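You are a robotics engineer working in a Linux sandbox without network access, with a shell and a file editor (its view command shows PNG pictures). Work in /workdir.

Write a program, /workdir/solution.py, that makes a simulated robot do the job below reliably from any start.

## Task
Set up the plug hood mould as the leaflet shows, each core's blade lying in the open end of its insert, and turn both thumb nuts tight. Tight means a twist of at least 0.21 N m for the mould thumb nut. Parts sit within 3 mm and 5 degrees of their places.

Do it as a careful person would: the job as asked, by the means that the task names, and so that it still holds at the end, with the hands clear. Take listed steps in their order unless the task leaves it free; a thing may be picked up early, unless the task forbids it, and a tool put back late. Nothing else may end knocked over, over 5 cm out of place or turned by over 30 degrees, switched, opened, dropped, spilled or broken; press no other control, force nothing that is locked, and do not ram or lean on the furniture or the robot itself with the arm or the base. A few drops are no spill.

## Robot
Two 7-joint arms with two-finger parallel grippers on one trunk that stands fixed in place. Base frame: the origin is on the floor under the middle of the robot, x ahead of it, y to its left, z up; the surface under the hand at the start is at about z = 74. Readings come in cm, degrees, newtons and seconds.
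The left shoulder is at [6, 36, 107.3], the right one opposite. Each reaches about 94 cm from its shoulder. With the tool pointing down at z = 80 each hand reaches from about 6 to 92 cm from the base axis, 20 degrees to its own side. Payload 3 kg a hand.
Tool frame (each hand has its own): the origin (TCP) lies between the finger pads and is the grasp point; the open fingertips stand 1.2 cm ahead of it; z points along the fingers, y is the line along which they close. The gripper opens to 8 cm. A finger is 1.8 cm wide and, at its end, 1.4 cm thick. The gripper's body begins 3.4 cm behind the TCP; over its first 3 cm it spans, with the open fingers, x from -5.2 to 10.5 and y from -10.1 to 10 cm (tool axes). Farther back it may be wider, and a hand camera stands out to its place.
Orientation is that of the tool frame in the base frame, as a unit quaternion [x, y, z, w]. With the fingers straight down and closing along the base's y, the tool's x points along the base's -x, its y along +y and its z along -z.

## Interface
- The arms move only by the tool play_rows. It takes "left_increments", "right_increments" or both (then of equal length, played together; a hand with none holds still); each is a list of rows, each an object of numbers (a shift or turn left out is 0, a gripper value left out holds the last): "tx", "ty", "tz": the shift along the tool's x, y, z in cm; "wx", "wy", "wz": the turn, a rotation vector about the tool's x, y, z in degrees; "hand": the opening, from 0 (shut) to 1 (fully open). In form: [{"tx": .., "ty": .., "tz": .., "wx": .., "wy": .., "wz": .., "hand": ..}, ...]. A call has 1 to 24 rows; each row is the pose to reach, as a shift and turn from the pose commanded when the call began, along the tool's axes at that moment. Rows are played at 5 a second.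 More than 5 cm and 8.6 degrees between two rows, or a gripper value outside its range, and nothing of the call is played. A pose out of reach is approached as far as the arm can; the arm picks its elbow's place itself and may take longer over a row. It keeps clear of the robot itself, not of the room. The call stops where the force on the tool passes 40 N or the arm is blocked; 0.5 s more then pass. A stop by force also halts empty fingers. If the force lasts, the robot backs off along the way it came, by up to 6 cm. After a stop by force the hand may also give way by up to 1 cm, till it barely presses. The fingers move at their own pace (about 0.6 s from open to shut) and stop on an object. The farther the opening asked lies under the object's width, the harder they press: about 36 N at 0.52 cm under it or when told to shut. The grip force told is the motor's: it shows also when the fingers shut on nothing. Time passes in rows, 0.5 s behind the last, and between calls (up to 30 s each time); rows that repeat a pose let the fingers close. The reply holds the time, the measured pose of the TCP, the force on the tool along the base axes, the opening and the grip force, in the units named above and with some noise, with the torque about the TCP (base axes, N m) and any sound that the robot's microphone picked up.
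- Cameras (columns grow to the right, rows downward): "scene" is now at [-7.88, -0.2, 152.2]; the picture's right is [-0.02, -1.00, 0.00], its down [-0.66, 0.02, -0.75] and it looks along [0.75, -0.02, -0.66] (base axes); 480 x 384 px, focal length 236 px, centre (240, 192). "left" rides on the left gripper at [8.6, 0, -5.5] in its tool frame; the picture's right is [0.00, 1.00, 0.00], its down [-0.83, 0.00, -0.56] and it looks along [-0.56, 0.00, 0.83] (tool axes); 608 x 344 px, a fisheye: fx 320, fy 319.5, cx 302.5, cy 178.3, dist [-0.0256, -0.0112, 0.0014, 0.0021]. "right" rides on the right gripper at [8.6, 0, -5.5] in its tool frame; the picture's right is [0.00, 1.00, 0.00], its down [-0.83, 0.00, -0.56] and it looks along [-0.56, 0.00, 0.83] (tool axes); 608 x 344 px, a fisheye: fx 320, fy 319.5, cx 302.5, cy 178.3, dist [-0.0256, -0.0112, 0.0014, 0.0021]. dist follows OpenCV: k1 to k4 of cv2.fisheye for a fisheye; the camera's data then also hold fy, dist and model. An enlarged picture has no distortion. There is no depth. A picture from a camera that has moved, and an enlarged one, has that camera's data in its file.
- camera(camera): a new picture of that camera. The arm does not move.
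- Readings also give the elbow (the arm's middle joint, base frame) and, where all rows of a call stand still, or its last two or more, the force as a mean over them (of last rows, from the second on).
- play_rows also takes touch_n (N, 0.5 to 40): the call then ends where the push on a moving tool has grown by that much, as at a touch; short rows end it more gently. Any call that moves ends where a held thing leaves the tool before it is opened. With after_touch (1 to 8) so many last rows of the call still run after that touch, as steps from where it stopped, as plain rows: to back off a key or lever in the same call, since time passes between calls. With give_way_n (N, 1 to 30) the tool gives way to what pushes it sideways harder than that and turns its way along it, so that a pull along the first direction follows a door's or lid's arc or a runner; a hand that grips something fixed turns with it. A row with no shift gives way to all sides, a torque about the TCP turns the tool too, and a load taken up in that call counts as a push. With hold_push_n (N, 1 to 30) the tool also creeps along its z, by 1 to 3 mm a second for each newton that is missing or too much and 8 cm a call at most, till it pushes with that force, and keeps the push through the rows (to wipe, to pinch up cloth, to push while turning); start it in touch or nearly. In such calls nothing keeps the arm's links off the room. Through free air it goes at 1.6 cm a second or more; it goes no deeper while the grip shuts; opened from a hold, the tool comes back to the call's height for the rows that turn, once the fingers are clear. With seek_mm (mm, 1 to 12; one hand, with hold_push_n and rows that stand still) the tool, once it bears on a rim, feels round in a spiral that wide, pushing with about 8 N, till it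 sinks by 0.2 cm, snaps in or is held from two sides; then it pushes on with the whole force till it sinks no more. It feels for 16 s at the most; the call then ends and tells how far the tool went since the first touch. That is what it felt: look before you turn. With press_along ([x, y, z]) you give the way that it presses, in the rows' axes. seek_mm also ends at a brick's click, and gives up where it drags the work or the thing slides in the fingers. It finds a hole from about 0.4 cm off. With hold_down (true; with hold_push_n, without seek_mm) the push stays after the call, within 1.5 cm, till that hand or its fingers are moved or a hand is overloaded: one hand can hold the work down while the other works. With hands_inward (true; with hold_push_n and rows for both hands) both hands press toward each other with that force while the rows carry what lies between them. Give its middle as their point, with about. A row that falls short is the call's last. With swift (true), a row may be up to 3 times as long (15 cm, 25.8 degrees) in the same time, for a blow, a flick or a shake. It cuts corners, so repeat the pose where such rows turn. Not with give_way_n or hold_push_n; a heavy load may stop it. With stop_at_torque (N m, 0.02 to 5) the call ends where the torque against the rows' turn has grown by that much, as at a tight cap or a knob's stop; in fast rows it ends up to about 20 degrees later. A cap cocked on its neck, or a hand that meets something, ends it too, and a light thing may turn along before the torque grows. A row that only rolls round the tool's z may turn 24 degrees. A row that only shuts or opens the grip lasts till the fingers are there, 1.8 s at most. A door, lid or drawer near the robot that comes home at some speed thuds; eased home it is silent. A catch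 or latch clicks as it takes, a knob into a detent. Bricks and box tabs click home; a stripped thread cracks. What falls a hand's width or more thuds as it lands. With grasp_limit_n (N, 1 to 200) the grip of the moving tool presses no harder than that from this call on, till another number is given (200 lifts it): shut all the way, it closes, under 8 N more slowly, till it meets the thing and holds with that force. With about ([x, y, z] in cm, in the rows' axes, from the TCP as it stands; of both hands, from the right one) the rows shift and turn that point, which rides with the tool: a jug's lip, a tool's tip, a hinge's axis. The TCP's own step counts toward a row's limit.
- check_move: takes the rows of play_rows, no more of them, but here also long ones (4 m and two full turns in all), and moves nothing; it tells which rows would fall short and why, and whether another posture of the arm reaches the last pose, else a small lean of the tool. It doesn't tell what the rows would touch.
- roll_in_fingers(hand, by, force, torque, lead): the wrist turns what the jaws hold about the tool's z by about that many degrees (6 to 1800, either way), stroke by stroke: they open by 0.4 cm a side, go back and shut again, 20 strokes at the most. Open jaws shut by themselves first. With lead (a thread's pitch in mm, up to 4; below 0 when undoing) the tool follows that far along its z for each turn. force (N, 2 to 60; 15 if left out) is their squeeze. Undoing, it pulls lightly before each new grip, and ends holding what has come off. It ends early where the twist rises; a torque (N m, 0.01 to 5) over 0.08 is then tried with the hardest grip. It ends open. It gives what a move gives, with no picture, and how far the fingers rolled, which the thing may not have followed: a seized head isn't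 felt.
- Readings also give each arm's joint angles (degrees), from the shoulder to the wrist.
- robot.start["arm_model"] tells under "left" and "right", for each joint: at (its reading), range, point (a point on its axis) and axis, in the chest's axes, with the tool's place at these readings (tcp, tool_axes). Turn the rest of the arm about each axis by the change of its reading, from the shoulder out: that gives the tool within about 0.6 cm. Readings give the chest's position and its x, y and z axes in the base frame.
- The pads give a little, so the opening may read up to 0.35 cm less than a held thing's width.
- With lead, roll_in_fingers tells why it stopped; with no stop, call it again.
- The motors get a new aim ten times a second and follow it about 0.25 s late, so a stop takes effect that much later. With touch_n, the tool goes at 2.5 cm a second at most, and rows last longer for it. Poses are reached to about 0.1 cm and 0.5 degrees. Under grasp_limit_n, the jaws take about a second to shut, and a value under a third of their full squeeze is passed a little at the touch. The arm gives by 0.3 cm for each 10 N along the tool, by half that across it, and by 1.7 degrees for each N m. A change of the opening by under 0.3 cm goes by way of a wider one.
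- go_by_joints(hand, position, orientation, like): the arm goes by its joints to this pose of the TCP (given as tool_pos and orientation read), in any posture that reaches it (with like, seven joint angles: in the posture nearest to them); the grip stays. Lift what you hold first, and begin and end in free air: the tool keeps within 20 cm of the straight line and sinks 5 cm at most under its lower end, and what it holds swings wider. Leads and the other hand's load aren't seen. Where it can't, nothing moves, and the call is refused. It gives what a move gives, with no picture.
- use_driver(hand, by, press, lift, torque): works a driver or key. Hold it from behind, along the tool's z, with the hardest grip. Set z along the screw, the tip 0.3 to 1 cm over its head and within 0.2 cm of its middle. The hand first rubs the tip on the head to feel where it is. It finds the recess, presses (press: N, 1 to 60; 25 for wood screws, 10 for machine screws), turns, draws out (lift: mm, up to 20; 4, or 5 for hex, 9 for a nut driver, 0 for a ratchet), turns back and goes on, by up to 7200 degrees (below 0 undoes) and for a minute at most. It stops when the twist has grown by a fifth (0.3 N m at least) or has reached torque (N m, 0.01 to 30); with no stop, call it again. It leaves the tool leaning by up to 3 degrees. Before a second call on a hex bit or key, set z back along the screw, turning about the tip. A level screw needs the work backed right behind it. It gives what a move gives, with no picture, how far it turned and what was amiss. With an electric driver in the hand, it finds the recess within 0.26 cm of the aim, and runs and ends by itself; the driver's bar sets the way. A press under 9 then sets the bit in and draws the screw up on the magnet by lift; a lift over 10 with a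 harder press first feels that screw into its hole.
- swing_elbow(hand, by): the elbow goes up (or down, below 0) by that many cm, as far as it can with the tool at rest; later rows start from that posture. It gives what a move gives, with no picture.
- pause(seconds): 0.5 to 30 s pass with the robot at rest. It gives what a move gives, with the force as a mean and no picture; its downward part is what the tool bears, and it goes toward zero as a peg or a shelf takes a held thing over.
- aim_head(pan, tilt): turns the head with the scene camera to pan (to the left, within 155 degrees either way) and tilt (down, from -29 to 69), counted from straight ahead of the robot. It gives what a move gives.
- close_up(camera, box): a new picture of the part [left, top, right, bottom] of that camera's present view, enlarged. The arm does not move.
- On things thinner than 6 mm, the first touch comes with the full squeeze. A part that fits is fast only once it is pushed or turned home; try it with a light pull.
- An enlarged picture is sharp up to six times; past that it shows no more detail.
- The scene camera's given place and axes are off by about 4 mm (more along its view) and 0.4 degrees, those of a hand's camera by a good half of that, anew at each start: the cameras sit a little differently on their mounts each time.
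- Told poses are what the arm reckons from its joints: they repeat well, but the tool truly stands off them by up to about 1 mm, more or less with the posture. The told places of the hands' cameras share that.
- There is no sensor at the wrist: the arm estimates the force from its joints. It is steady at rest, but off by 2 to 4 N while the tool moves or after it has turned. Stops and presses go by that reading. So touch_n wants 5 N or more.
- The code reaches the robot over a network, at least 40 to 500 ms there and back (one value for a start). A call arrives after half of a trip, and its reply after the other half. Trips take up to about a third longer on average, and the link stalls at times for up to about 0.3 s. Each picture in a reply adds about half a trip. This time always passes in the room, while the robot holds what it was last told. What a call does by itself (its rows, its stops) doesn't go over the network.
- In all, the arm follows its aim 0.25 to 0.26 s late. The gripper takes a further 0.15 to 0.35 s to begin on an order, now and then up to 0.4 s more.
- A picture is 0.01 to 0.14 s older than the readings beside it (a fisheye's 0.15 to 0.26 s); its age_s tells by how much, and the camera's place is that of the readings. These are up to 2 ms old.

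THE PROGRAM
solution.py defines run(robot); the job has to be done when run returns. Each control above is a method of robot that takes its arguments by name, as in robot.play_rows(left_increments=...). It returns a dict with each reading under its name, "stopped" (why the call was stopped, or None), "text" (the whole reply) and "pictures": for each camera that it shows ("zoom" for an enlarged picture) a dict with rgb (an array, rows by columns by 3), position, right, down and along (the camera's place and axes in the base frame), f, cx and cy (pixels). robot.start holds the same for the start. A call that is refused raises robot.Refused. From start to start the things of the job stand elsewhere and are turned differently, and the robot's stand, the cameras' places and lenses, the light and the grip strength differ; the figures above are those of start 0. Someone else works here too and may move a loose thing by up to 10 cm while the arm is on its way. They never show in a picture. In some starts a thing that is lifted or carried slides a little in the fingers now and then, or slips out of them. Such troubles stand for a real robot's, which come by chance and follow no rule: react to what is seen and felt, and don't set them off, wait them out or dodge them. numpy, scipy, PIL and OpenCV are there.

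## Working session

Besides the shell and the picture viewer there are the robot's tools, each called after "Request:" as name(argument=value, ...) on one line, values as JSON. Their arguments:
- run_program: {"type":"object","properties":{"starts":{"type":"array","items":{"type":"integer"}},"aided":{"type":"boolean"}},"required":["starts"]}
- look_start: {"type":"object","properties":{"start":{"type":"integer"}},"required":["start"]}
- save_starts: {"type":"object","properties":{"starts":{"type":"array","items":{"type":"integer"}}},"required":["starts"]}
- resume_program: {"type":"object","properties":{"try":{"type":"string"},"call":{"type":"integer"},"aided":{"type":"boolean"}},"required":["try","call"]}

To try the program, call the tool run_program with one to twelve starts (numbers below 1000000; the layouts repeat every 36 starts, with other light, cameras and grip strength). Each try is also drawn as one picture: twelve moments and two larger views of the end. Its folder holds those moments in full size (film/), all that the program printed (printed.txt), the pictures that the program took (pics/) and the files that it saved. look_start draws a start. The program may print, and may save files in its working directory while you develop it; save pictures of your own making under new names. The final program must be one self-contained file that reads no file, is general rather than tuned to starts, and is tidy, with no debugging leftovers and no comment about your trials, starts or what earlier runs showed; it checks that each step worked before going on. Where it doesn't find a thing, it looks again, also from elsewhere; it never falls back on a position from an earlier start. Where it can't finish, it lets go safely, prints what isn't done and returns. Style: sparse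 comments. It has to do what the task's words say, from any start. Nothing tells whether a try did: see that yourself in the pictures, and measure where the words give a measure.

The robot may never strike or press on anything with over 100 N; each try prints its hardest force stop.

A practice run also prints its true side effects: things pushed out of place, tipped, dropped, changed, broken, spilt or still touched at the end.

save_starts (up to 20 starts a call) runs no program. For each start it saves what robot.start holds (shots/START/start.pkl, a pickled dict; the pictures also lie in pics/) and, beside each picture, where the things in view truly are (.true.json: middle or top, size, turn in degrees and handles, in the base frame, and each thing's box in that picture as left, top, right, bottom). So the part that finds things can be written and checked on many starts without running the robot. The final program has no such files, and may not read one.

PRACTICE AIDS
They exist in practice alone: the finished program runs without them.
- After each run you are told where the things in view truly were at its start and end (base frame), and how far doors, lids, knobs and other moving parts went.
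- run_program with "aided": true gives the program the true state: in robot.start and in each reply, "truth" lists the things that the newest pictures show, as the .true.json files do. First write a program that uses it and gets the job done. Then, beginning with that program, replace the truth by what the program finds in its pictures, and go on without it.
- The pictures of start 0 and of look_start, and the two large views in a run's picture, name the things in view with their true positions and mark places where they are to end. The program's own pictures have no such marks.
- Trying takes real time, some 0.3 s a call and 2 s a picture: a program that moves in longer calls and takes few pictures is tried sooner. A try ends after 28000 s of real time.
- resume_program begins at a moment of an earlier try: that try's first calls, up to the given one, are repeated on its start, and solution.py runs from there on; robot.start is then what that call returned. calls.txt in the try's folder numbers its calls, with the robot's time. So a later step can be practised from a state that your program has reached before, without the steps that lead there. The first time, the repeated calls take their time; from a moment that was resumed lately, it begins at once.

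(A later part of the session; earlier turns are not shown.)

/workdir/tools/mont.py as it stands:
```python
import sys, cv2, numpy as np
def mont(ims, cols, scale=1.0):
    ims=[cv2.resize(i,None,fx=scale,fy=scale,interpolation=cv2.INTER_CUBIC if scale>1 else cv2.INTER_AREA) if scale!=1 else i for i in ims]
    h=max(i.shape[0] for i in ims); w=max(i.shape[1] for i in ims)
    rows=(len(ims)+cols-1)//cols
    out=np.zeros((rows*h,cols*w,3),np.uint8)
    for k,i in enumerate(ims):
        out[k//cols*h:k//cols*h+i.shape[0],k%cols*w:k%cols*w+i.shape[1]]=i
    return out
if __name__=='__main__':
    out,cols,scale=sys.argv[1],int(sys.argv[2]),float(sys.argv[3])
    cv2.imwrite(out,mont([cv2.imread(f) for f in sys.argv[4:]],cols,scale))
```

```bash
cd /workdir && cat src/f_plan.py
```

```text
# ---------------------------------------------------------------- planning

Seat = namedtuple("Seat", "kind pose depth")  # the pose on the bolster, and from how far above it the part is guided
Hold = namedtuple("Hold", "pose width cost slant")  # the tool in the part's frame, and its further slant while it closes
Move = namedtuple("Move", "cost arm thing hold pick opening target release way")  # way: seat, shift, drag or rake

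SEATS = [Seat(kind, shift(x, side * y, z), depth) for kind, x, y, z, depth in [
    ("brass insert", ROW_X, POCKET_Y[1], FLOOR, 1.0),
    ("copper insert", ROW_X, POCKET_Y[0], FLOOR, 1.0),
    ("wide core", SOCKET_X, POCKET_Y[1], FLOOR, 1.0),
    ("slim core", SOCKET_X, POCKET_Y[0], FLOOR, 1.0),
    ("guide pin", ROW_X, PIN_Y, FLOOR, 1.0),
    ("top plate", ROW_X, 0, PLATE_TOP - 1.6, 3.4),
    ("sprue bush", ROW_X, 0, PLATE_TOP - 1.1, 1.1),
    ("thumb nut", ROW_X, STUD_Y, PLATE_TOP, STUD_TOP - PLATE_TOP)] for side in (-1, 1)[:PARTS[kind]]]

# Two opposite faces of a part: a frame between them with y across, the width, their extent in x and z, the best point.
Grip = namedtuple("Grip", "frame width face best cost")
CROSSWISE, LENGTHWISE, ENDWISE = np.eye(4), turn("z", 90), turn("x", 90)
POOR_HOLD = 2.6  # from this cost on, a part is rather drawn along the bench than lifted


def core_grips(blade):
    grips = [Grip(CROSSWISE, 1.6, (-0.8, 0.8, 0, 3.2), (0, 2.6), 0), Grip(LENGTHWISE, 1.6, (-0.8, 0.8, 3, 3.2), (0, 3.3), 0.7),
             Grip(shift(1.8) @ LENGTHWISE, 5.2, (-blade, blade, 1.9, 2.1), (0, 2), 0.7),
             Grip(shift(z=1.6) @ ENDWISE, 3.2, (-0.8, 0.8, -0.8, 0.8), (0, 0), 0.2)]
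    for x in (3, 4.1):
        grips.append(Grip(CROSSWISE, 2 * blade, (2.8, 4.4, 1.9, 2.1), (x, 2), x / 2))
        grips.append(Grip(shift(z=2) @ ENDWISE, 0.48, (2.8, 4.4, -blade, blade), (x, 0), x / 3))
        for askew in (turn("z", angle) for angle in (-36, -24, -12, 12, 24, 36)):
            width = (2 * blade + 2.2 * abs(askew[1, 0])) / askew[0, 0]
            grips.append(Grip(shift(x) @ askew, width, (-0.2, 0.2, 1.8, 2.2), (0, 2), POOR_HOLD + x / 10))
    for askew in (turn("z", angle) for angle in (-45, -22, 22, 45)):
        grips.append(Grip(askew, 1.6 * np.abs(askew[0, :2]).sum(), (0, 0, 0.3, 3.1), (0, 2.5), 1.6))
    return grips


INSERT_GRIPS = [Grip(LENGTHWISE, 4, (-1.2, 1.2, 0, 2), (0, 1.6), 0), Grip(CROSSWISE, 2.4, (-2, 2, 0, 2), (0, 1.6), 0.2),
                Grip(shift(z=1) @ ENDWISE, 2, (-2, 2, -1.2, 1.2), (0, 0), 0.8)]
GRIPS = {"brass insert": INSERT_GRIPS, "copper insert": INSERT_GRIPS, "wide core": core_grips(0.58),
         "slim core": core_grips(0.33), "guide pin": [Grip(CROSSWISE, 1.2, (0, 0, 0.3, 3.3), (0, 2.8), 0)],
         "top plate": [Grip(LENGTHWISE, 4.4, (x - 0.3, x + 0.3, 0.4, 1.3), (x, 1.5), abs(x) / 10) for x in (0, -7, 7, -11, 11)],
         "sprue bush": [Grip(CROSSWISE, 2.8, (0, 0, 1.1, 2.45), (0, 2.1), 0),
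                        Grip(shift(z=1.23) @ ENDWISE, 2.45, (-0.5, 0.5, -0.5, 0.5), (0, 0), 0.8)],
         "thumb nut": [Grip(CROSSWISE, 3, (0, 0, 0.53, 1.57), (0, 1.4), 0),
                       Grip(shift(z=0.79) @ ENDWISE, 1.57, (-0.6, 0.6, -0.6, 0.6), (0, 0), 0.8)]}
PAD, PAD_HALF, HOVER, MOST_LEAN = 0.33, 0.875, 6.0, 68
TIGHT, ROOMY = np.array([0.06, 0.12, 0.1]), np.array([0.6, 2.0, 3.0])  # room for the fingers, the hand and the arm


def bite(pads, attitude, face):
    """How deeply square pads with these middles overlap the face."""
    low, high, axes = np.array(face[::2]), np.array(face[1::2]), attitude[:3:2, :3:2]
    off, half = pads[..., ::2] - (low + high) / 2, (high - low) / 2
    return np.minimum(PAD_HALF + half @ np.abs(axes) - np.abs(off @ axes), PAD_HALF * np.abs(axes[0]).sum() + half - np.abs(off)).min(-1)


def holds_between(kind, floors, square, step):
    """Holds that keep the fingers above two planes of the part's frame: the surface it leaves and the one it goes to."""
    holds, ticks = [], np.arange(-22, 13) * 0.1
    offsets = grid([0] if square and kind in ("top plate", "thumb nut") else ticks[10:], [0], ticks)
    for grip in GRIPS[kind]:
        if abs(wrap(4 * heading(grip.frame))) > 1 and (square or floors[:, 2].min() < 0.99):
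            continue  # a grip askew only serves to move a standing part
        points, planes = offsets + (grip.best[0], 0, grip.best[1]), floors @ grip.frame
        points = points[bite(points, np.eye(4), grip.face) > 0]
        heights, astray = points @ planes[:, :3].T + planes[:, 3], np.linalg.norm(points[:, ::2] - grip.best, axis=1)
        slants = [0] if square else np.arange(-22.5, 23, step) * (0.55 if grip.width > 2 else 1.3)
        for flip, pitch, slant in itertools.product((0, 180), np.arange(0, 360, step), slants):
            attitude = turn("z", flip) @ turn("y", pitch)
            ups = planes[:, :3] @ (attitude @ turn("x", slant))[:3, :3]
            if ups[:, 2].max() > -np.cos(np.radians(MOST_LEAN)):
                continue
            free = heights + ((fingers(grip.width + 0.8 + 0.6 * bool(slant)) - UP * PAD) @ ups.T).min(0)
            uneven = grip.width / 2 * np.tan(np.radians(slant)) * attitude[:3, 2]
            depth = bite(np.array([points - uneven, points + uneven]), attitude, grip.face).min(0)
            cost = (grip.cost + 0.4 * astray + 3 * np.maximum(PAD_HALF - depth, 0) + (1 + abs(slant) / 15) * bool(slant)
                    + 2 * np.maximum(0.3 - free, 0).sum(1))
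            cost[(free.min(1) < 0.13) | (depth < 0.39)] = np.inf
            if cost.min() < np.inf:
                half = turn("x", slant / 2)  # the part may or may not square itself to slanted pads
                holds += [Hold(grip.frame @ shift(*points[i]) @ attitude @ half @ shift(z=-PAD), grip.width, cost[i],
                               about(UP * PAD, half)) for i in {(cost - k * free.sum(1)).argmin() for k in (0, 0.8, 5)}]
    return holds


def lean_of(tools):
    return np.degrees(np.arccos(np.clip(-tools[..., 2, 2], -1, 1)))


def alike(kind, pose):
    """The poses in which the part looks the same and has a level y axis if it is round."""
    if kind not in ROUND:
        return [pose, pose @ turn("z", 180)] if kind == "top plate" else [pose]
    if abs(pose[2, 2]) > 0.98:
        return [pose @ turn("z", spin - heading(pose)) for spin in range(0, 360, 15)]
    return [pose @ turn("z", np.degrees(np.arctan2(pose[2, 1], pose[2, 0])))]


class Bench:
    """What is known to stand where, and the ways of the hands among it."""

    def __init__(self, arms):
        self.arms, self.active, self.shifts = arms, None, 0
        self.level, self.bolster = BENCH_HEIGHT, None
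        self.fixtures, self.loose, self.done = [], [], []

    @property
    def seated(self):
        return [Thing(seat.kind, self.bolster.pose @ seat.pose) for seat in self.done]

    @property
    def standing(self):
        return [self.bolster] + self.fixtures + self.seated

    def gap(self, points, things, limit):
        low, high = points.min(0), points.max(0)
        for thing in things:
            if max((low - thing.high).max(), (thing.low - high).max()) < max(limit, 0):
                limit = thing.gap(points, limit)
        return limit

    def room(self, tool, near, links, things, limits=ROOMY):
        hand = carry(tool, HAND)
        return np.array([self.gap(carry(tool, near), things, limits[0]),
                         self.gap(hand, things, min(limits[1], hand[:, 2].min() - self.level)),
                         self.gap(links, things, min(limits[2] + LINK_RADIUS, links[:, 2].min() - self.level)) - LINK_RADIUS])

    def effort(self, arm, tool, part, openings, others):
        """How awkward it is to have the fingers round the part there, and the best of the openings."""
        best, hand = (np.inf, None), carry(tool, HAND)
        if hand[:, 2].min() < self.level + TIGHT[1] or self.gap(hand, others + [part], TIGHT[1]) < TIGHT[1]:
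            return best
        distance, angle = separation(arm.pose, tool)
        joints = arm.posture(tool, arm.joints if distance < 9 and angle < 20 else None)
        if joints is None or arm.posture(shift(z=HOVER) @ tool, joints) is None:
            return best
        for rank, opening in enumerate(openings):
            tips = carry(tool, fingers(opening))
            if tips[:, 2].min() < self.level + 0.12 or part.gap(tips, 0.2) < 0.12:
                continue
            room = self.room(tool, fingers(opening), arm.links(joints), others)
            if (room > TIGHT).all():
                cramp = 1.5 * ((1 - room / ROOMY) ** 2).sum() + 20 * max(0.55 - room[1:].min(), 0)
                best = min(best, (arm.strain(joints) + cramp + 0.15 * rank, opening))
            if room[0] >= ROOMY[0] or (room[1:] <= TIGHT[1:]).any():
                break
        return best

    def screened(self, arm, tool, part):
        """Whether something stands between the hand's camera and the part."""
        eye, top = carry(tool @ arm.mount, (0, 0, 0)) + 3 * UP, np.array([[*part.middle[:2], part.high[2] - 0.3]])
        return any(other.gap(top, 1) > 0.65 and other.hides(top, eye, 0.6)[0] for other in self.standing)

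    def others(self, thing):
        return self.standing + [other for other in self.loose if other is not thing]

    def landing(self, arm, thing, hold, start, targets):
        """The easiest target for a held part: the effort, the target and the opening that lets go."""
        best = np.inf, None, None
        for turning, i in sorted((separation(start, pose @ hold.pose)[1] / 600, i) for i, pose in enumerate(targets)):
            if turning < best[0] and arm.reaches(targets[i] @ hold.pose):
                effort, release = self.effort(arm, targets[i] @ hold.pose, Thing(thing.kind, targets[i]),
                                              hold.width + np.array([1.2, 0.7, 0.4]), self.others(thing))
                if effort + turning < best[0]:
                    effort += 2 * self.screened(arm, targets[i] @ hold.pose, Thing(thing.kind, targets[i]))
                if effort + turning < best[0]:
                    best = effort + turning, targets[i], release
        return best

    def transfer(self, thing, targets, floor, way, ceiling=np.inf, step=7.5):
        """The easiest move with one grip to any of the targets, which are all tilted alike, if it costs under ceiling."""
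        starts, options, best = np.array(alike(thing.kind, thing.pose)), [], None
        floors = np.array([starts[0][2] - (0, 0, 0, thing.low[2]), targets[0][2] - (0, 0, 0, floor)])
        most = {"thumb nut": 1, "top plate": 8}.get(thing.kind, 62) if way == "seat" else MOST_LEAN
        for hold in holds_between(thing.kind, floors, way == "seat", step):
            picks, ends = starts[:(len(starts) + 1) // 2] @ hold.pose @ hold.slant, np.array(targets) @ hold.pose
            leans = np.array([lean_of(picks[0]), lean_of(ends[0])])
            if leans[1] > most or abs(hold.pose[1, 3]) > 3 and way != "drag":
                continue
            cost = hold.cost + (leans / 60 + (leans / 50) ** 2).sum() + ((leans[1] / 32) ** 2 if way == "seat" else 2.5)
            options += [(cost + 0.3 * (arm is not self.active), arm, hold, picks[arm.reaches(picks)])
                        for arm in self.arms if arm.reaches(picks).any() and arm.reaches(ends).any()]
        others = self.others(thing)
        for cost, arm, hold, picks in sorted(options, key=lambda option: option[0]):
            if cost >= ceiling:
                break
            if thing.shape.gap(carry(hold.pose @ inverse(hold.slant), fingers(hold.width + 0.5)), 0.1) < 0.1:
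                continue
            ways = []
            for tool in picks:
                effort, opening = self.effort(arm, tool, thing, hold.width + np.array([2.2, 1.4, 0.8]), others)
                ways.append((cost + effort + separation(arm.pose, tool)[1] / 400, tool, opening))
            cost, pick, opening = min(ways, key=lambda option: option[0])
            effort, target, release = self.landing(arm, thing, hold, pick, targets if cost < ceiling else [])
            if cost + effort < ceiling:
                best = Move(cost + effort, arm, thing, hold, pick, opening, target, release, way)
                ceiling = 0.93 * best.cost
        return best

    def free_poses(self, thing, attitude):
        """Poses at a free spot in front of the bolster, or beside it."""
        others, long = self.others(thing), thing.kind == "top plate"
        outline = grid([0], np.linspace(-12, 12, 13) if long else [0], [1])
        spots = carry(self.bolster.pose, grid(np.arange(-22, 5, 2), np.arange(-24, 25, 2), [0]))
        wish = 0.8 * carry(self.bolster.pose, (-18, 0, 0)) + 0.2 * thing.middle
        spot = max(spots, key=lambda at: 8 * self.gap(at + outline, others, 6) + 3 * self.gap(at + outline, self.standing, 13)
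                   - np.linalg.norm(at - wish))
        poses = [resting(thing.kind, turn("z", yaw) @ attitude) for yaw in range(0, 360, 180 if long else 15)]
        least = min(pose[0, 2] for pose in poses)  # a lying part is stood up most easily with its top toward the robot
        return [shift(spot[0], spot[1], self.level) @ pose for pose in poses if pose[0, 2] < least + 1.1]

    def slid_poses(self, thing, distance):
        """The poses that the part can be drawn to, that far toward the robot."""
        if thing.low[2] > self.level + 0.5:
            return []
        others, outline = self.others(thing), carry(thing.pose, thing.shape.points)
        slides = [distance * turn("z", bearing)[:3, 0] for bearing in (180, 155, 205, 130, 230, 105, 255)]
        return [shift(*slide) @ thing.pose for slide in slides if self.gap(outline + slide, [self.bolster], 3) > 1.2
                and all(self.gap(outline + t * slide, others, 1) > 0.5 for t in np.linspace(0.2, 1, 6))]

    def seating(self, thing, seat):
        floor = seat.pose[2, 3] + self.level + (seat.depth if seat.depth < 2 else 0)
        return self.transfer(thing, alike(thing.kind, self.bolster.pose @ seat.pose), floor, "seat")

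    def relocation(self, thing, attitude, **search):
        return self.transfer(thing, self.free_poses(thing, attitude), self.level, "shift", **search)

    def drag(self, thing, seat):
        """A move that draws the plate nearer by one end, if it can to where its middle is within reach."""
        moves, place = [], self.loose.index(thing)
        for target in (pose for distance in (9, 7, 5.5, 4, 2.5) for pose in self.slid_poses(thing, distance)):
            move = self.transfer(thing, [target], self.level, "drag")
            if move:
                self.loose[place] = Thing(thing.kind, target)
                after = self.seating(self.loose[place], seat) or self.relocation(self.loose[place], np.eye(4))
                self.loose[place] = thing
                moves.append(move._replace(cost=move.cost + (after.cost if after else target[0, 3])))
        return min(moves, key=lambda move: move.cost, default=None)

    def dragged(self, move):
        """The same grip, used to draw the part out into the open without lifting it, where there is room for that."""
        thing, options = move.thing, [(np.inf, move)]
        for target in (pose for distance in (9, 6, 3.5) for pose in self.slid_poses(thing, distance)):
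            slide = target[:3, 3] - thing.pose[:3, 3]
            efforts = [self.effort(move.arm, shift(*part) @ move.pick, Thing(thing.kind, shift(*part) @ thing.pose), [move.opening],
                                   self.others(thing))[0] for part in np.linspace(slide / 6, slide, 6)]
            gain = slide @ unit(carry(self.bolster.pose, (-18, 0, 0)) - thing.middle)
            options.append((np.mean(efforts) - gain, move._replace(target=target, release=move.opening, way="drag")))
        return min(options, key=lambda option: option[0])[1]

    def rake(self, thing):
        """A move in which one finger of the open hand draws the part out toward the open."""
        moves, others, bulk = [], self.others(thing), carry(thing.pose, thing.shape.skin.mean(0))
        for target, side, askew, pitch in itertools.product(self.slid_poses(thing, 7) + self.slid_poses(thing, 3.5),
                                                            (1, -1), (0, -12, 12), range(-45, 46, 15)):
            slide = target[:3, 3] - thing.pose[:3, 3]
            pick = turn("z", np.degrees(np.arctan2(slide[1], slide[0])) + 90 * side + askew) @ DOWN @ turn("y", pitch)
            pick[:3, 3] = bulk - carry(pick, (0, 4 * side, PAD))
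            pick[2, 3] += self.level + 0.3 - carry(pick, fingers(8))[:, 2].min()
            tips = carry(pick, fingers(8))
            pusher = tips[(tips - bulk) @ unit(slide) < 4]
            back = next((way for way in np.outer(np.arange(4, -1, -0.15), -unit(slide)) if thing.gap(pusher + way, 1) < 0.55), None)
            if back is None or thing.gap((tips + back)[tips[:, 2] < self.level + 1], 1) > 0.7:
                continue  # pushed so high up, it would tip over
            path = [shift(*back + t * slide) @ pick for t in (0, 0.35, 0.7, 1.05)]
            for arm in (arm for arm in self.arms if arm.reaches(path[0])):
                cost = max(self.effort(arm, tool, Thing(thing.kind, tool @ inverse(path[0]) @ thing.pose), [8], others)[0] for tool in path)
                cost += 6 + abs(pitch) / 45 + abs(askew) / 30 + 0.35 * slide @ unit(thing.middle - carry(self.bolster.pose, (-18, 0, 0)))
                moves.append(Move(cost, arm, thing, Hold(inverse(thing.pose) @ path[0], 8, 0, np.eye(4)), path[0], 8, target, 8, "rake"))
        return min((move for move in moves if move.cost < np.inf), key=lambda move: move.cost, default=None)

    def righting(self, thing, attitude, ceiling=np.inf):
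        """A move that turns the part to the attitude, or so nearly that it settles there when let go."""
        best, tilting = None, swing(attitude[2, :3], alike(thing.kind, thing.pose)[0][2, :3])
        for short in (0, 7.5, 15)[:1 if np.linalg.norm(tilting) < 1.2 else 2 if thing.kind == "guide pin" else 3]:
            move = self.relocation(thing, attitude @ twist(np.r_[0, 0, 0, -np.radians(short) * unit(tilting)]), ceiling=ceiling - short / 4)
            if move:
                best, ceiling = move, move.cost + short / 4
        return best

    def plan(self, thing, seat):
        """A move to the seat or, where no grip suits both ends, to a spot from which it goes better."""
        move = self.seating(thing, seat)
        if not move or move.cost > 3:
            move = self.righting(thing, np.eye(4), move.cost - 1.5 * self.shifts if move else np.inf) or move
        if thing.kind == "top plate" and thing.tilt < 5 and (not move or move.cost > 7):
            return self.drag(thing, seat) or move
        sides = [("y", 90), ("y", -90)] if thing.kind in ROUND else [("x", 90), ("x", -90), ("y", -90)]
        for side in sides + [("y", 180)] * int(thing.tilt < 172) if thing.tilt > 110 else ():
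            move = move or self.righting(thing, turn(*side))
        if not move or thing.tilt < 5 and move.cost > 9:
            attitude = alike(thing.kind, thing.pose)[0]
            move = (not move and self.relocation(thing, attitude, ceiling=9)
                    or self.relocation(thing, attitude, ceiling=move.cost if move else np.inf, step=2.5) or move)
        if not move or move.hold.cost >= POOR_HOLD and angle_between(move.target[2, :3], thing.pose[2, :3]) < 5:
            move = min(filter(None, [move and self.dragged(move), self.rake(thing)]), key=lambda option: option.cost, default=None)
        return move

    def route(self, arm, goal, near):
        """Poses that take the tool to the goal, as low as clears everything. near: the fingers and their load."""
        start, end = arm.pose, arm.posture(goal)
        if end is None:
            raise Setback("a pose is out of reach")
        roll = -arm.sign * np.degrees(end[6] - arm.joints[6] + (end[4] * np.cos(end[5]) - arm.joints[4] * np.cos(arm.joints[5])))
        front = carry(self.bolster.pose, (-6, 8 * arm.sign, 12))
        best = np.inf, None
        for via in (None, start[:3, 3], goal[:3, 3], (start[:3, 3] + goal[:3, 3]) / 2, front):
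            corners = [start, start.copy(), goal.copy(), goal]
            if via is not None:
                corners[1][:3, 3] = corners[2][:3, 3] = via
            poses = [start] + [pose for a, b, hint in zip(corners, corners[1:], (None, roll, None))
                               if not np.allclose(a, b) for pose in between(a, b, 2.5, 7, hint)]
            best = min(best, self.lifted(arm, poses, near), key=lambda option: option[0])
            if best[0] < 12:
                break
        if best[1] is None:
            raise Setback("there is no clear way for the arm")
        return best[1]

    def lifted(self, arm, poses, near):
        """Raises the poses over what is in the way. Gives a cost and the raised path."""
        things, wish = self.standing + self.loose, np.array([1.5, 2.0, 2.0])
        joints, lifts, squeeze = arm.joints, [], 0
        for i, pose in enumerate(poses):
            joints = arm.posture(pose, joints)
            if joints is None:
                return np.inf, None
            links, tried = arm.links(joints), []
            least = max(self.level + 4.6 - carry(pose, near)[:, 2].min(), 0)
            for lift in least + np.array([0, 1, 2, 3, 4, 5.5, 7, 9, 12, 15, 18, 22]):
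                room = self.room(shift(z=lift) @ pose, near, links + UP * lift, things, wish)
                if room.min() > (0.3 if 0 < i < len(poses) - 1 else 0):
                    tried.append((lift + 16 * (1 - room / wish).max() ** 2, lift))
                if tried and min(tried)[0] < lift + 1:
                    break
            if not tried:
                return np.inf, None
            lifts.append(min(tried)[1])
            squeeze = max(squeeze, min(tried)[0] - lifts[-1])
        apart = np.abs(np.subtract.outer(np.arange(len(poses)), np.arange(len(poses))))
        lifts = np.maximum((np.array(lifts) - 0.7 * np.maximum(apart - 1, 0)).max(1), 0)
        path = [poses[0]] + [shift(z=lift) @ pose for lift, pose in zip(lifts, poses)] + [poses[-1]]
        return (lifts.max() + 2 * squeeze + len(poses) / 15,
                [pose for a, b in zip(path, path[1:]) for pose in between(a, b, 2.8)])
```

```bash
cd /workdir && cat tools/rep.py tools/hist.py tools/odd.py tools/build.sh; grep -n "thumb nut" runs/021_start128/trace.txt | cut -c1-330 | head -30
```

```text
def rep(f,*pairs):
    p='/workdir/src/'+f; s=open(p).read()
    for a,b in zip(pairs[::2],pairs[1::2]):
        assert s.count(a)==1,(f,s.count(a),a)
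        s=s.replace(a,b)
    open(p,'w').write(s)
def span(f,a,b,new):
    p='/workdir/src/'+f; s=open(p).read(); i=s.index(a); j=s.index(b,i+1) if b else len(s)
    open(p,'w').write(s[:i]+new+s[j:])
import pickle,sys,re
run,key,a,b=sys.argv[1],sys.argv[2],int(sys.argv[3]),int(sys.argv[4])
s,log=pickle.load(open('/workdir/runs/%s/log.pkl'%run,'rb')); seen=[]; E=[]
for i in range(a-1,min(b,len(log))):
    for t in log[i][2].get('truth',[]):
        if key in t['name'] and 'block' not in t['name']:
            v=(t['centre'],t['yaw'],t['tilt'])
            if not any(sum(abs(x-y) for x,y in zip(v[0],w[0]))<.45 and abs(v[2]-w[2])<6 for w in seen): seen.append(v); E.append((i+1,0,'  T%d %s y%d t%d'%(i+1,*v)))
last=None
for l in open('/workdir/runs/%s/trace.txt'%run):
    m=re.match(r'#(\d+) (plan|inspect|!! inspect|found|search)',l)
    if m: n=int(m[1])
    elif l.startswith('   .'): n=int(l.split()[0][1:]); continue
    elif not l.startswith('Setb'): continue
    if not a<=n<=b: continue
    l=re.sub(r' ?\{(WRONG)?[^}]*\}',lambda m:'X' if m[1] else '',l.strip())
    if 'found' in l: l='#%d found '%n+'; '.join(x for x in l.split('found [')[1].split('; ') if key.split()[0] in x)
    l=re.sub(r'(brass insert|copper insert|wide core|slim core|guide pin|top plate|sprue bush|thumb nut)',lambda m:m[1].split()[0][:3],l).replace('Setback with the','SB')
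    l=re.sub(r'(\d\.\d)\d',r'\1',re.sub(r' +',' ',l))
    k=re.sub(r'#\d+|\([\d.]+s\)','',l)
    if k not in [e[3] for e in E[-4:] if len(e)>3]: E.append((n,1,l[:210],k))
for e in sorted(E,key=lambda e:e[:2]): print(e[2])
import re,glob,sys,numpy as np
for f in sorted(glob.glob('/workdir/runs/%s*/trace.txt'%sys.argv[1])):
    out=[]; kind=''
    for l in open(f):
        m=re.match(r'#(\d+) ===== ([a-z ]+)@',l)
        if m: kind=m[2]
        n=l.split()[0] if l.strip() else ''
        m=re.match(r'#\d+ seat ([a-z ]+)\[.*?s(\d\.\d+) e.*?[\d}] \[(.*?)\]',l)
        if m:
            o=np.linalg.norm(np.array(m[3].split(),float))
            if o>.16 or float(m[2])-o<.48: out.append('%s seat %s s%s o%.2f'%(n,kind,m[2],o))
        m=re.match(r'#\d+ load \[.*?\] (\d\.\d+) slid(!?) \[(.*?)\] (\d\.\d+).*?(\{.*\})? v',l)
        if m and (m[2] or float(m[1])<.42 or 'WRONG' in l): out.append('%s load %s %s %s%s %s'%(n,kind,m[1],m[2],m[4],m[5]))
        m=re.match(r'#\d+ short \[(.*?)\]',l)
        if m and float(m[1].split()[2])>(.95 if kind=='thumb nut' else .2): out.append('%s short %s %s'%(n,kind,m[1].split()[2]))
        if re.match(r'#\d+ inspect',l) and 'WRONG' in l.split('->')[1]: out.append('%s inspect %s'%(n,l.split('->')[1].strip()[:-7]))
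        m=re.match(r'#\d+ draw_near .*(DRAG|RAKE)',l)
        if m: out.append('%s %s %s'%(n,m[1],kind))
        if '40 N' in l and l.startswith('   .'): out.append(n+' FORCE')
    print(f.split('/')[-2][4:],' | '.join(out))
#!/bin/bash
# build.sh            -> clean solution.py (note(...) statements stripped)
# build.sh dev [state.pkl]  -> with logging; optional saved state to resume from
cd /workdir && python3 - "$@" <<'P'
import sys,glob,ast,re
src=''.join(open(f).read() for f in sorted(glob.glob('src/[a-y]_*.py')))
if len(sys.argv)>1:
    st=sys.argv[2] if len(sys.argv)>2 else None
    if st:
        import pickle,os,numpy as np
        D=pickle.load(open(st,'rb')); S=pickle.load(open(os.path.dirname(st)+'/log.pkl','rb'))[0]; S.pop('truth',None)
        for q in S['pictures'].values(): q['rgb']=np.zeros(q['rgb'].shape[:2]+(0,),np.uint8)
        D['start']=S
    src+='RESUME=%r\nRESUME_CALL=%d\n'%(pickle.dumps(D) if st else None,int(re.findall(r'state_(\d+)',st)[0]) if st else 0)+open('src/z_dev.py').read()
else:
    drop=set()
    for n in ast.walk(ast.parse(src)):
        if isinstance(n,ast.Expr) and isinstance(n.value,ast.Call) and getattr(n.value.func,'id','')=='note': drop|=set(range(n.lineno,n.end_lineno+1))
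    src='\n'.join(l for i,l in enumerate(src.split('\n'),1) if i not in drop).rstrip()+'\n'
compile(src,'solution.py','exec'); open('solution.py','w').write(src); print(len(src.split('\n')),'lines')
P
18:#30 found [top plate[74.74 -3.55 74.77] h-3 t0 s0.89 e65.7 {-0.16 -0.05 -0.03 h-0 T0}; copper insert[61.52 11.07 74.97] h41 t0 s0.70 e12.9 {0.02 -0.03 -0.03 h-2 T0}; sprue bush[ 47.57 -26.46  75.2 ] h0 t0 s0.76 e11.4 {-0.13 0.04 -0.00 h0 T0}; brass insert[67.63 13.17 74.97] h162 t0 s0.67 e12.4 {0.13 -0.03 -0.03 h1 T0}; slim c
285:#218 ===== thumb nut@-10.8 
286:#218 plan thumb nut[81.39 -8.02 74.76] h0 t0 s0.71 e8.1 {-0.21 -0.12 -0.04 h0 T0} thumb nut@-10.8 -> Move(right c3.34 w3.0 hc0.0 open5.2/4.2 pick y-165 l7 end y-165 l7 SHIFT sl0 at[0.  0.  1.4]) (0.4s) 
287:#218 plan thumb nut[81.91  3.57 74.76] h0 t0 s0.66 e7.3 {-0.09 -0.13 -0.04 h0 T0} thumb nut@-10.8 -> Move(left c3.95 w3.0 hc0.0 open5.2/4.2 pick y-0 l15 end y0 l15 SHIFT sl0 at[0.  0.  1.4]) (0.4s) 
291:#222 look [thumb nut[81.5  -7.91 74.74] h0 t0 s0.72 e8.6 {-0.10 -0.01 -0.06 h0 T0}; thumb nut[81.26 -7.98 74.79] h180 t180 s0.44 e4.9 {WRONG -0.34 -0.08 -0.01 h0 T0}; sprue bush[81.94 -7.83 75.18] h0 t0 s0.43 e4.7 {WRONG 17.64 -1.83 -4.02 h0 T0}] v222_050_look.jpg
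292:#222 inspect right thumb nut[81.39 -8.02 74.76] h0 t0 s0.71 e8.1 {-0.21 -0.12 -0.04 h0 T0} -> thumb nut[81.5  -7.91 74.74] h0 t0 s0.72 e8.6 {-0.10 -0.01 -0.06 h0 T0} (0.2s) 
293:#222 plan thumb nut[81.5  -7.91 74.74] h0 t0 s0.72 e8.6 {-0.10 -0.01 -0.06 h0 T0} thumb nut@-10.8 -> Move(right c3.34 w3.0 hc0.0 open5.2/4.2 pick y165 l8 end y165 l7 SHIFT sl0 at[0.  0.  1.4]) (0.3s) 
295:#224 look [thumb nut[81.49 -7.94 74.74] h0 t0 s0.72 e8.6 {-0.11 -0.04 -0.06 h0 T0}; thumb nut[81.18 -7.89 74.78] h180 t180 s0.45 e5.1 {WRONG -0.42 0.01 -0.02 h0 T0}; sprue bush[81.91 -8.07 75.17] h0 t0 s0.43 e4.5 {WRONG 17.61 -2.07 -4.03 h0 T0}] v224_051_look.jpg
296:#224 inspect right thumb nut[81.5  -7.91 74.74] h0 t0 s0.72 e8.6 {-0.10 -0.01 -0.06 h0 T0} -> thumb nut[81.49 -7.94 74.74] h0 t0 s0.72 e8.6 {-0.11 -0.04 -0.06 h0 T0} (0.2s) 
297:#224 plan thumb nut[81.49 -7.94 74.74] h0 t0 s0.72 e8.6 {-0.11 -0.04 -0.06 h0 T0} thumb nut@-10.8 -> Move(right c3.28 w3.0 hc0.0 open5.2/4.2 pick y165 l8 end y165 l7 SHIFT sl0 at[0.  0.  1.4]) (0.4s) 
305:#232 load [-0.    0.03 -0.01 -0.   -0.12 -0.  ] 0.721 slid [-0.01  0.04  0.    0.02 -0.42  0.  ] 0.728 thumb nut[44.92 -5.99 76.36] h165 t0 s0.72 e0.0 {-0.18 0.01 -0.14 h0 T0} v232_052_load.jpg
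311:#236 ===== thumb nut@-10.8 
312:#236 plan thumb nut[81.91  3.57 74.76] h0 t0 s0.66 e7.3 {-0.09 -0.13 -0.04 h0 T0} thumb nut@-10.8 -> Move(left c3.97 w3.0 hc0.0 open5.2/4.2 pick y-0 l15 end y0 l15 SHIFT sl0 at[0.  0.  1.4]) (0.4s) 
313:#236 plan thumb nut[44.94 -5.87 74.76] h165 t0 s0.00 e0.0 {-0.16 0.03 -0.04 h0 T0} thumb nut@-10.8 -> Move(right c0.11 w3.0 hc0.0 open5.2/4.2 pick y165 l0 end y135 l0 SEAT sl0 at[0.  0.  1.4]) (0.1s) 
315:#238 look [thumb nut[45.   -5.92 74.73] h0 t0 s0.69 e8.0 {-0.10 -0.02 -0.07 h0 T0}; thumb nut[44.65 -5.8  74.78] h180 t180 s0.47 e5.5 {WRONG -0.45 0.10 -0.02 h0 T0}; sprue bush[45.53 -6.09 75.16] h0 t0 s0.43 e4.6 {WRONG -18.77 -0.09 -4.04 h0 T0}] v238_053_look.jpg
316:#238 inspect right thumb nut[44.94 -5.87 74.76] h165 t0 s0.00 e0.0 {-0.16 0.03 -0.04 h0 T0} -> thumb nut[45.   -5.92 74.73] h0 t0 s0.69 e8.0 {-0.10 -0.02 -0.07 h0 T0} (0.2s) 
317:#238 plan thumb nut[45.   -5.92 74.73] h0 t0 s0.69 e8.0 {-0.10 -0.02 -0.07 h0 T0} thumb nut@-10.8 -> Move(right c0.09 w3.0 hc0.0 open5.2/4.2 pick y165 l0 end y135 l0 SEAT sl0 at[0.  0.  1.4]) (0.1s) 
325:#246 load [-0.05  0.05  0.01  0.03  0.06 -0.  ] 0.697 slid [-0.32  0.04  0.22  0.04 -2.   -0.03] 0.716 thumb nut[ 64.08 -16.83  83.09] h135 t0 s0.70 e0.0 {-0.12 0.07 -0.11 h0 T0} v246_054_load.jpg
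367:#286 seat thumb nut[ 64.17 -16.82  79.8 ] h135 t0 s0.66 e6.8 {-0.13 -0.02 -0.00 h0 T0} [-0.05 -0.04 -0.  ] [thumb nut[ 64.22 -16.76  80.83] h135 t1 s0.32 e1.8 {WRONG -0.08 0.04 1.03 h0 T0}] v286_056_seat.jpg
368:#286 tighten thumb nut@-10.8 -> None (0.2s) 
369:#286 ===== thumb nut@10.8 
370:#286 plan thumb nut[81.91  3.57 74.76] h0 t0 s0.66 e7.3 {-0.09 -0.13 -0.04 h0 T0} thumb nut@10.8 -> Move(left c3.95 w3.0 hc0.0 open5.2/4.2 pick y-0 l15 end y0 l15 SHIFT sl0 at[0.  0.  1.4]) (0.4s) 
375:#291 look [thumb nut[81.99  3.71 74.74] h0 t0 s0.67 e7.3 {-0.01 0.01 -0.06 h0 T0}; thumb nut[82.47  3.71 74.8 ] h180 t180 s0.38 e3.5 {WRONG 0.47 0.01 -0.00 h0 T0}; sprue bush[81.05  3.76 75.16] h0 t0 s0.34 e3.1 {WRONG 16.85 9.76 -4.04 h0 T0}] v291_057_look.jpg
376:#291 inspect left thumb nut[81.91  3.57 74.76] h0 t0 s0.66 e7.3 {-0.09 -0.13 -0.04 h0 T0} -> thumb nut[81.99  3.71 74.74] h0 t0 s0.67 e7.3 {-0.01 0.01 -0.06 h0 T0} (0.2s) 
377:#291 plan thumb nut[81.99  3.71 74.74] h0 t0 s0.67 e7.3 {-0.01 0.01 -0.06 h0 T0} thumb nut@10.8 -> Move(left c3.62 w3.0 hc0.0 open5.2/4.2 pick y-0 l15 end y0 l15 SHIFT sl0 at[0.  0.  1.4]) (0.4s) 
386:#300 load [-0.01  0.04 -0.01  0.01  0.26 -0.  ] 0.708 slid [ 0.07  0.06 -0.07 -0.    0.94 -0.  ] 0.707 thumb nut[44.95 -3.82 76.27] h-0 t0 s0.71 e0.0 {-0.05 0.08 -0.03 h0 T0} v300_058_load.jpg
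392:#304 ===== thumb nut@10.8 
393:#304 plan thumb nut[44.95 -3.87 74.76] h0 t0 s0.00 e0.0 {-0.05 0.03 -0.04 h0 T0} thumb nut@10.8 -> Move(left c0.13 w3.0 hc0.0 open5.2/4.2 pick y-15 l0 end y-45 l0 SEAT sl0 at[0.  0.  1.4]) (0.1s) 
395:#306 look [thumb nut[44.95 -3.87 74.76] h-0 t0 s0.71 e8.3 {-0.05 0.03 -0.04 h0 T0}; sprue bush[44.34 -3.68 75.18] h0 t0 s0.43 e4.6 {WRONG -19.86 2.32 -4.02 h0 T0}; thumb nut[45.25 -3.94 74.79] h180 t180 s0.41 e4.1 {WRONG 0.25 -0.04 -0.01 h0 T0}] v306_059_look.jpg
396:#306 inspect left thumb nut[44.95 -3.87 74.76] h0 t0 s0.00 e0.0 {-0.05 0.03 -0.04 h0 T0} -> thumb nut[44.95 -3.87 74.76] h-0 t0 s0.71 e8.3 {-0.05 0.03 -0.04 h0 T0} (0.2s) 
```

```bash
cd /workdir && sed -n 404,470p runs/021_start128/trace.txt | sed 's/ q \[.*\]//' | cut -c1-210
```

```text
   .313 play l n13  t681 [64.19, 4.8, 83.82] F [0.5, 0.2, -0.1] w 2.91 19.7 
#314 load [-0.07 -0.03  0.02  0.    0.61  0.  ] 0.784 slid [-0.08 -0.03  0.02  0.    1.6   0.  ] 0.796 thumb nut[64.31  4.74 82.99] h135 t1 s0.78 e0.0 {0.01 0.04 -0.11 h0 T0} v314_060_load.jpg
#314 aim [-0.04  0.06  0.01 -0.1   0.03 -0.21] [ 0.64 33.85] v314_061_aim.jpg
   .315 play l n3  t683 [64.19, 4.89, 82.98] F [-0.2, 0.0, 0.1] w 2.91 20.1 
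   .316 play l n20 {'touch_n': 7} t687 [64.2, 4.92, 81.33] F [0.5, -1.1, -0.6] w 2.91 19.9 stopped in row 16 (left hand): the force on the tool changed by as much as was asked; the commanded pose now lies on th
#316 short [ 0.05 -0.02  0.74] [0. 0.] 
   .317 play l n6  t689 [64.14, 5.03, 81.29] F [-0.2, -0.6, 0.4] w 4.0 0.1 
   .318 play l n2  t690 [64.13, 4.81, 81.48] F [-0.6, -1.7, 1.0] w 4.0 0.1 
   .319 play l n1  t691 [64.23, 4.77, 81.48] F [3.1, -2.1, -0.1] w 2.94 20.4 
   .320 play l n16  t695 [64.27, 4.78, 81.38] F [4.4, -1.6, -2.2] w 2.94 20.3 
   .321 play l n13  t699 [64.23, 4.84, 81.49] F [1.2, 0.3, 0.8] w 3.94 0.1 
   .322 play l n2  t700 [64.14, 4.87, 81.37] F [2.1, -2.1, -0.2] w 3.94 0.1 
   .323 play l n1  t701 [64.17, 4.78, 81.39] F [1.4, -2.9, 0.2] w 2.94 20.3 
   .324 play l n16  t705 [64.25, 4.77, 81.33] F [5.2, -4.0, -1.2] w 2.94 19.9 
   .325 play l n13  t709 [64.18, 4.89, 81.45] F [-0.4, -0.8, 0.3] w 3.94 0.1 
   .326 play l n2  t710 [64.16, 4.86, 81.25] F [0.6, 0.1, 0.0] w 3.94 0.2 
   .327 play l n1  t712 [64.19, 4.81, 81.26] F [3.0, -1.4, -0.1] w 2.88 20.3 
   .328 play l n16  t716 [64.23, 4.82, 81.18] F [7.1, -3.4, -2.3] w 2.88 19.7 
   .329 play l n13  t720 [64.27, 4.88, 81.23] F [1.4, -0.7, -0.9] w 3.97 0.0 
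   .330 play l n2  t721 [64.13, 4.82, 81.15] F [2.5, -1.7, 0.9] w 3.97 0.0 
   .331 play l n1  t722 [64.18, 4.77, 81.16] F [3.5, -2.1, 0.3] w 2.94 19.8 
   .332 play l n16  t726 [64.25, 4.78, 81.07] F [5.4, -3.1, -0.7] w 2.94 20.1 
   .333 play l n13  t730 [64.2, 4.92, 81.19] F [0.0, -1.1, 0.0] w 3.94 0.1 
   .334 play l n2  t731 [64.22, 4.84, 81.08] F [0.5, -1.2, -0.6] w 3.94 0.1 
   .335 play l n1  t732 [64.22, 4.83, 81.09] F [1.2, -2.4, 0.0] w 2.88 20.2 
   .336 play l n16  t737 [64.21, 4.83, 81.0] F [2.2, 0.1, -3.3] w 2.88 19.4 
   .337 play l n13  t742 [64.2, 4.89, 81.1] F [2.3, -1.6, -0.6] w 3.97 0.0 
   .338 play l n2  t743 [64.17, 4.88, 80.93] F [1.9, -0.2, 0.6] w 3.97 0.0 
   .339 play l n1  t744 [64.19, 4.83, 80.96] F [3.1, -3.1, 0.4] w 2.94 20.0 
   .340 play l n16  t748 [64.2, 4.83, 80.89] F [5.0, -4.2, -1.3] w 2.94 19.8 
   .341 play l n13  t752 [64.15, 4.84, 80.96] F [0.9, -0.9, -0.2] w 3.94 0.0 
   .342 play l n2  t753 [64.17, 4.87, 80.96] F [1.2, -1.7, 0.4] w 3.94 0.0 
   .343 play l n1  t755 [64.2, 4.82, 80.97] F [2.3, -2.8, -0.5] w 2.88 19.8 
   .344 play l n16  t759 [64.17, 4.83, 80.89] F [0.3, 0.3, -1.7] w 2.88 20.3 
   .345 play l n7  t761 [64.2, 4.87, 80.92] F [0.1, -0.1, -2.7] w 3.97 0.0 
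   .346 play l n2  t762 [64.19, 4.85, 80.91] F [1.5, -0.7, -3.0] w 3.97 0.0 
   .347 roll l n1 {'by': 360, 'force': 60, 'torque': 0.3, 'lead': 1.25} t797 [64.16, 4.79, 81.06] F [1.7, 0.3, -1.6] w 4.51 0.1 
   .348 play l n8  t799 [64.18, 4.79, 81.04] F [1.5, 0.6, -3.0] w 4.03 0.2 
   .349 play l n2  t800 [64.13, 4.83, 80.88] F [-0.9, 2.6, 0.1] w 4.03 0.0 
   .350 roll l n1 {'by': 360, 'force': 60, 'torque': 0.3, 'lead': 1.25} t835 [64.11, 4.91, 80.97] F [0.5, 0.7, 0.0] w 4.61 0.0 
   .351 play l n2  t837 [64.11, 4.94, 80.92] F [0.9, 0.7, -1.3] w 4.0 0.0 
   .352 play l n2  t838 [64.21, 4.81, 80.95] F [1.8, 0.6, -1.2] w 4.0 0.0 
   .353 roll l n1 {'by': 360, 'force': 60, 'torque': 0.3, 'lead': 1.25} t892 [63.98, 4.87, 81.03] F [0.7, 0.8, -1.7] w 4.51 0.1 the twist at the wrist rose to the torque asked for
   .354 play l n6  t894 [64.03, 4.92, 81.02] F [-1.0, -1.2, -0.6] w 4.0 0.1 
   .355 play l n2  t896 [64.21, 4.85, 80.85] F [0.8, 0.9, -1.7] w 4.0 0.1 
   .356 play l n1  t897 [64.11, 4.79, 80.84] F [-4.0, -1.6, -0.4] w 2.94 20.1 
   .357 play l n9  t899 [64.04, 4.9, 80.84] F [-4.9, 3.7, -0.5] w 2.88 19.3 
   .358 play l n1  t901 [64.21, 4.84, 80.9] F [0.2, -0.3, -1.3] w 4.16 0.1 
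   .359 play l n9  t903 [64.2, 4.87, 86.9] F [1.1, 0.9, -2.9] w 4.16 0.1 
#360 seat thumb nut[64.13  4.88 79.76] h135 t0 s0.46 e3.7 {0.13 -0.02 -0.04 h0 T0} [-0.14  0.02  0.  ] [thumb nut[64.14  4.89 80.78] h135 t4 s0.25 e0.6 {WRONG 0.14 -0.01 0.98 h0 T0}] v360_062_seat.jpg
#360 !! tighten thumb nut@10.8 SETBACK: the thumb nut is not down on the plate 
Setback with the thumb nut: the thumb nut is not down on the plate
   .361 play l n3  t905 [64.2, 4.86, 86.89] F [1.0, 0.7, -3.3] w 4.16 0.0 
   .362 play l n20  t910 [39.91, 42.16, 103.31] F [0.0, -1.0, -0.6] w 4.16 0.1 
   .363 play l n6  t912 [35.98, 47.98, 105.83] F [0.4, -1.4, 0.3] w 4.16 0.1 
#363 recover thumb nut@10.8 -> None (0.0s) 
   .364 play l n20  t916 [59.32, 12.23, 88.54] F [-0.2, 0.0, 0.7] w 4.96 0.1 
   .365 play l n7  t918 [64.17, 4.84, 84.95] F [0.2, -0.6, 1.0] w 4.96 0.1 
   .366 play l n10 {'touch_n': 7} t921 [64.21, 4.79, 81.23] F [-0.8, -0.4, -2.1] w 4.96 0.1 
   .367 play l n4  t923 [64.22, 4.85, 81.26] F [1.3, -0.8, -1.9] w 3.97 0.0 
   .368 play l n2  t924 [64.2, 4.86, 81.04] F [-0.2, -0.2, -0.5] w 3.97 0.1 
   .369 play l n1  t926 [64.07, 4.94, 81.01] F [-2.1, 2.2, 0.3] w 2.88 19.6 
   .370 play l n16  t929 [64.18, 4.75, 81.06] F [-1.5, -1.3, -0.6] w 2.94 19.9 
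   .371 play l n13  t933 [64.23, 4.83, 80.98] F [2.1, 0.0, -0.9] w 4.06 0.0 
   .372 play l n2  t934 [64.23, 4.81, 80.91] F [0.2, -0.5, 1.1] w 4.06 0.1 
   .373 play l n1  t936 [64.11, 4.96, 80.89] F [-2.6, 2.4, -1.4] w 2.94 20.2 
   .374 play l n16  t940 [64.13, 4.73, 80.96] F [-2.0, 0.9, -1.0] w 2.88 19.7 
```

```bash
cd /workdir && python3 tools/mont.py tmp/m.png 2 0.9 runs/021_start128/v286_056_seat.jpg runs/021_start128/v360_062_seat.jpg; grep -h "^#[0-9]* seat thumb" runs/0{19,20,21}_*/trace.txt | sed -E 's/.*s(0\.[0-9]+) e[0-9.]+ \{([^}]*)\} \[([^]]*)\].*/\1 | \2 | \3/' | sort | head -20
```

```text
#426 seat thumb nut[64.22  4.87 79.76] h135 t0 s0.21 e-0.1 {0.32 -0.33 -0.04 h0 T0} [-0.05  0.01  0.  ] [thumb nut[64.05  4.91 80.25] h135 t2 s0.29 e1.3 {0.15 -0.29 0.45 h0 T0}; thumb nut[64.16  4.97 80.73] h135 t3 s0.20 e-0.2 {WRONG 0.26 -0.23 0.93 h0 T0}] v426_064_seat.jpg
0.29 | 0.17 -0.10 -0.04 h0 T0 | -0.1   0.04  0.  
0.46 | 0.13 -0.02 -0.04 h0 T0 | -0.14  0.02  0.  
0.59 | 0.07 0.04 0.06 h0 T0 | -0.09 -0.   -0.  
0.60 | -0.08 -0.09 -0.09 h0 T0 | -0.16 -0.01  0.  
0.62 | -0.04 0.03 -0.02 h0 T0 | -0.11 -0.06  0.  
0.62 | 0.01 0.06 -0.01 h0 T0 | -0.01  0.03 -0.  
0.62 | 0.02 0.05 -0.02 h0 T0 | -0.09 -0.02 -0.  
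0.63 | -0.01 0.04 -0.02 h0 T0 | -0.02  0.03 -0.  
0.63 | -0.08 -0.04 -0.03 h0 T0 | -0.01 -0.05  0.  
0.63 | 0.01 -0.05 -0.06 h0 T0 | -0.1  -0.01 -0.  
0.63 | 0.02 0.07 0.02 h0 T0 | -0.04  0.02 -0.  
0.63 | 0.03 0.03 0.02 h0 T0 | -0.06 -0.01 -0.  
0.63 | 0.04 0.02 0.04 h0 T0 | -0.03  0.04 -0.  
0.64 | -0.01 0.00 -0.04 h0 T0 | -0.02  0.05 -0.  
0.64 | -0.01 0.07 -0.02 h0 T0 | -0.04 -0.02  0.  
0.64 | -0.02 0.08 0.05 h0 T0 | -0.08  0.05 -0.  
0.64 | -0.03 -0.02 -0.00 h0 T0 | -0.02 -0.01  0.  
0.64 | -0.03 0.03 -0.04 h0 T0 | -0.03 -0.01  0.  
0.64 | -0.06 0.07 -0.03 h0 T0 | -0.03  0.04 -0.  
```

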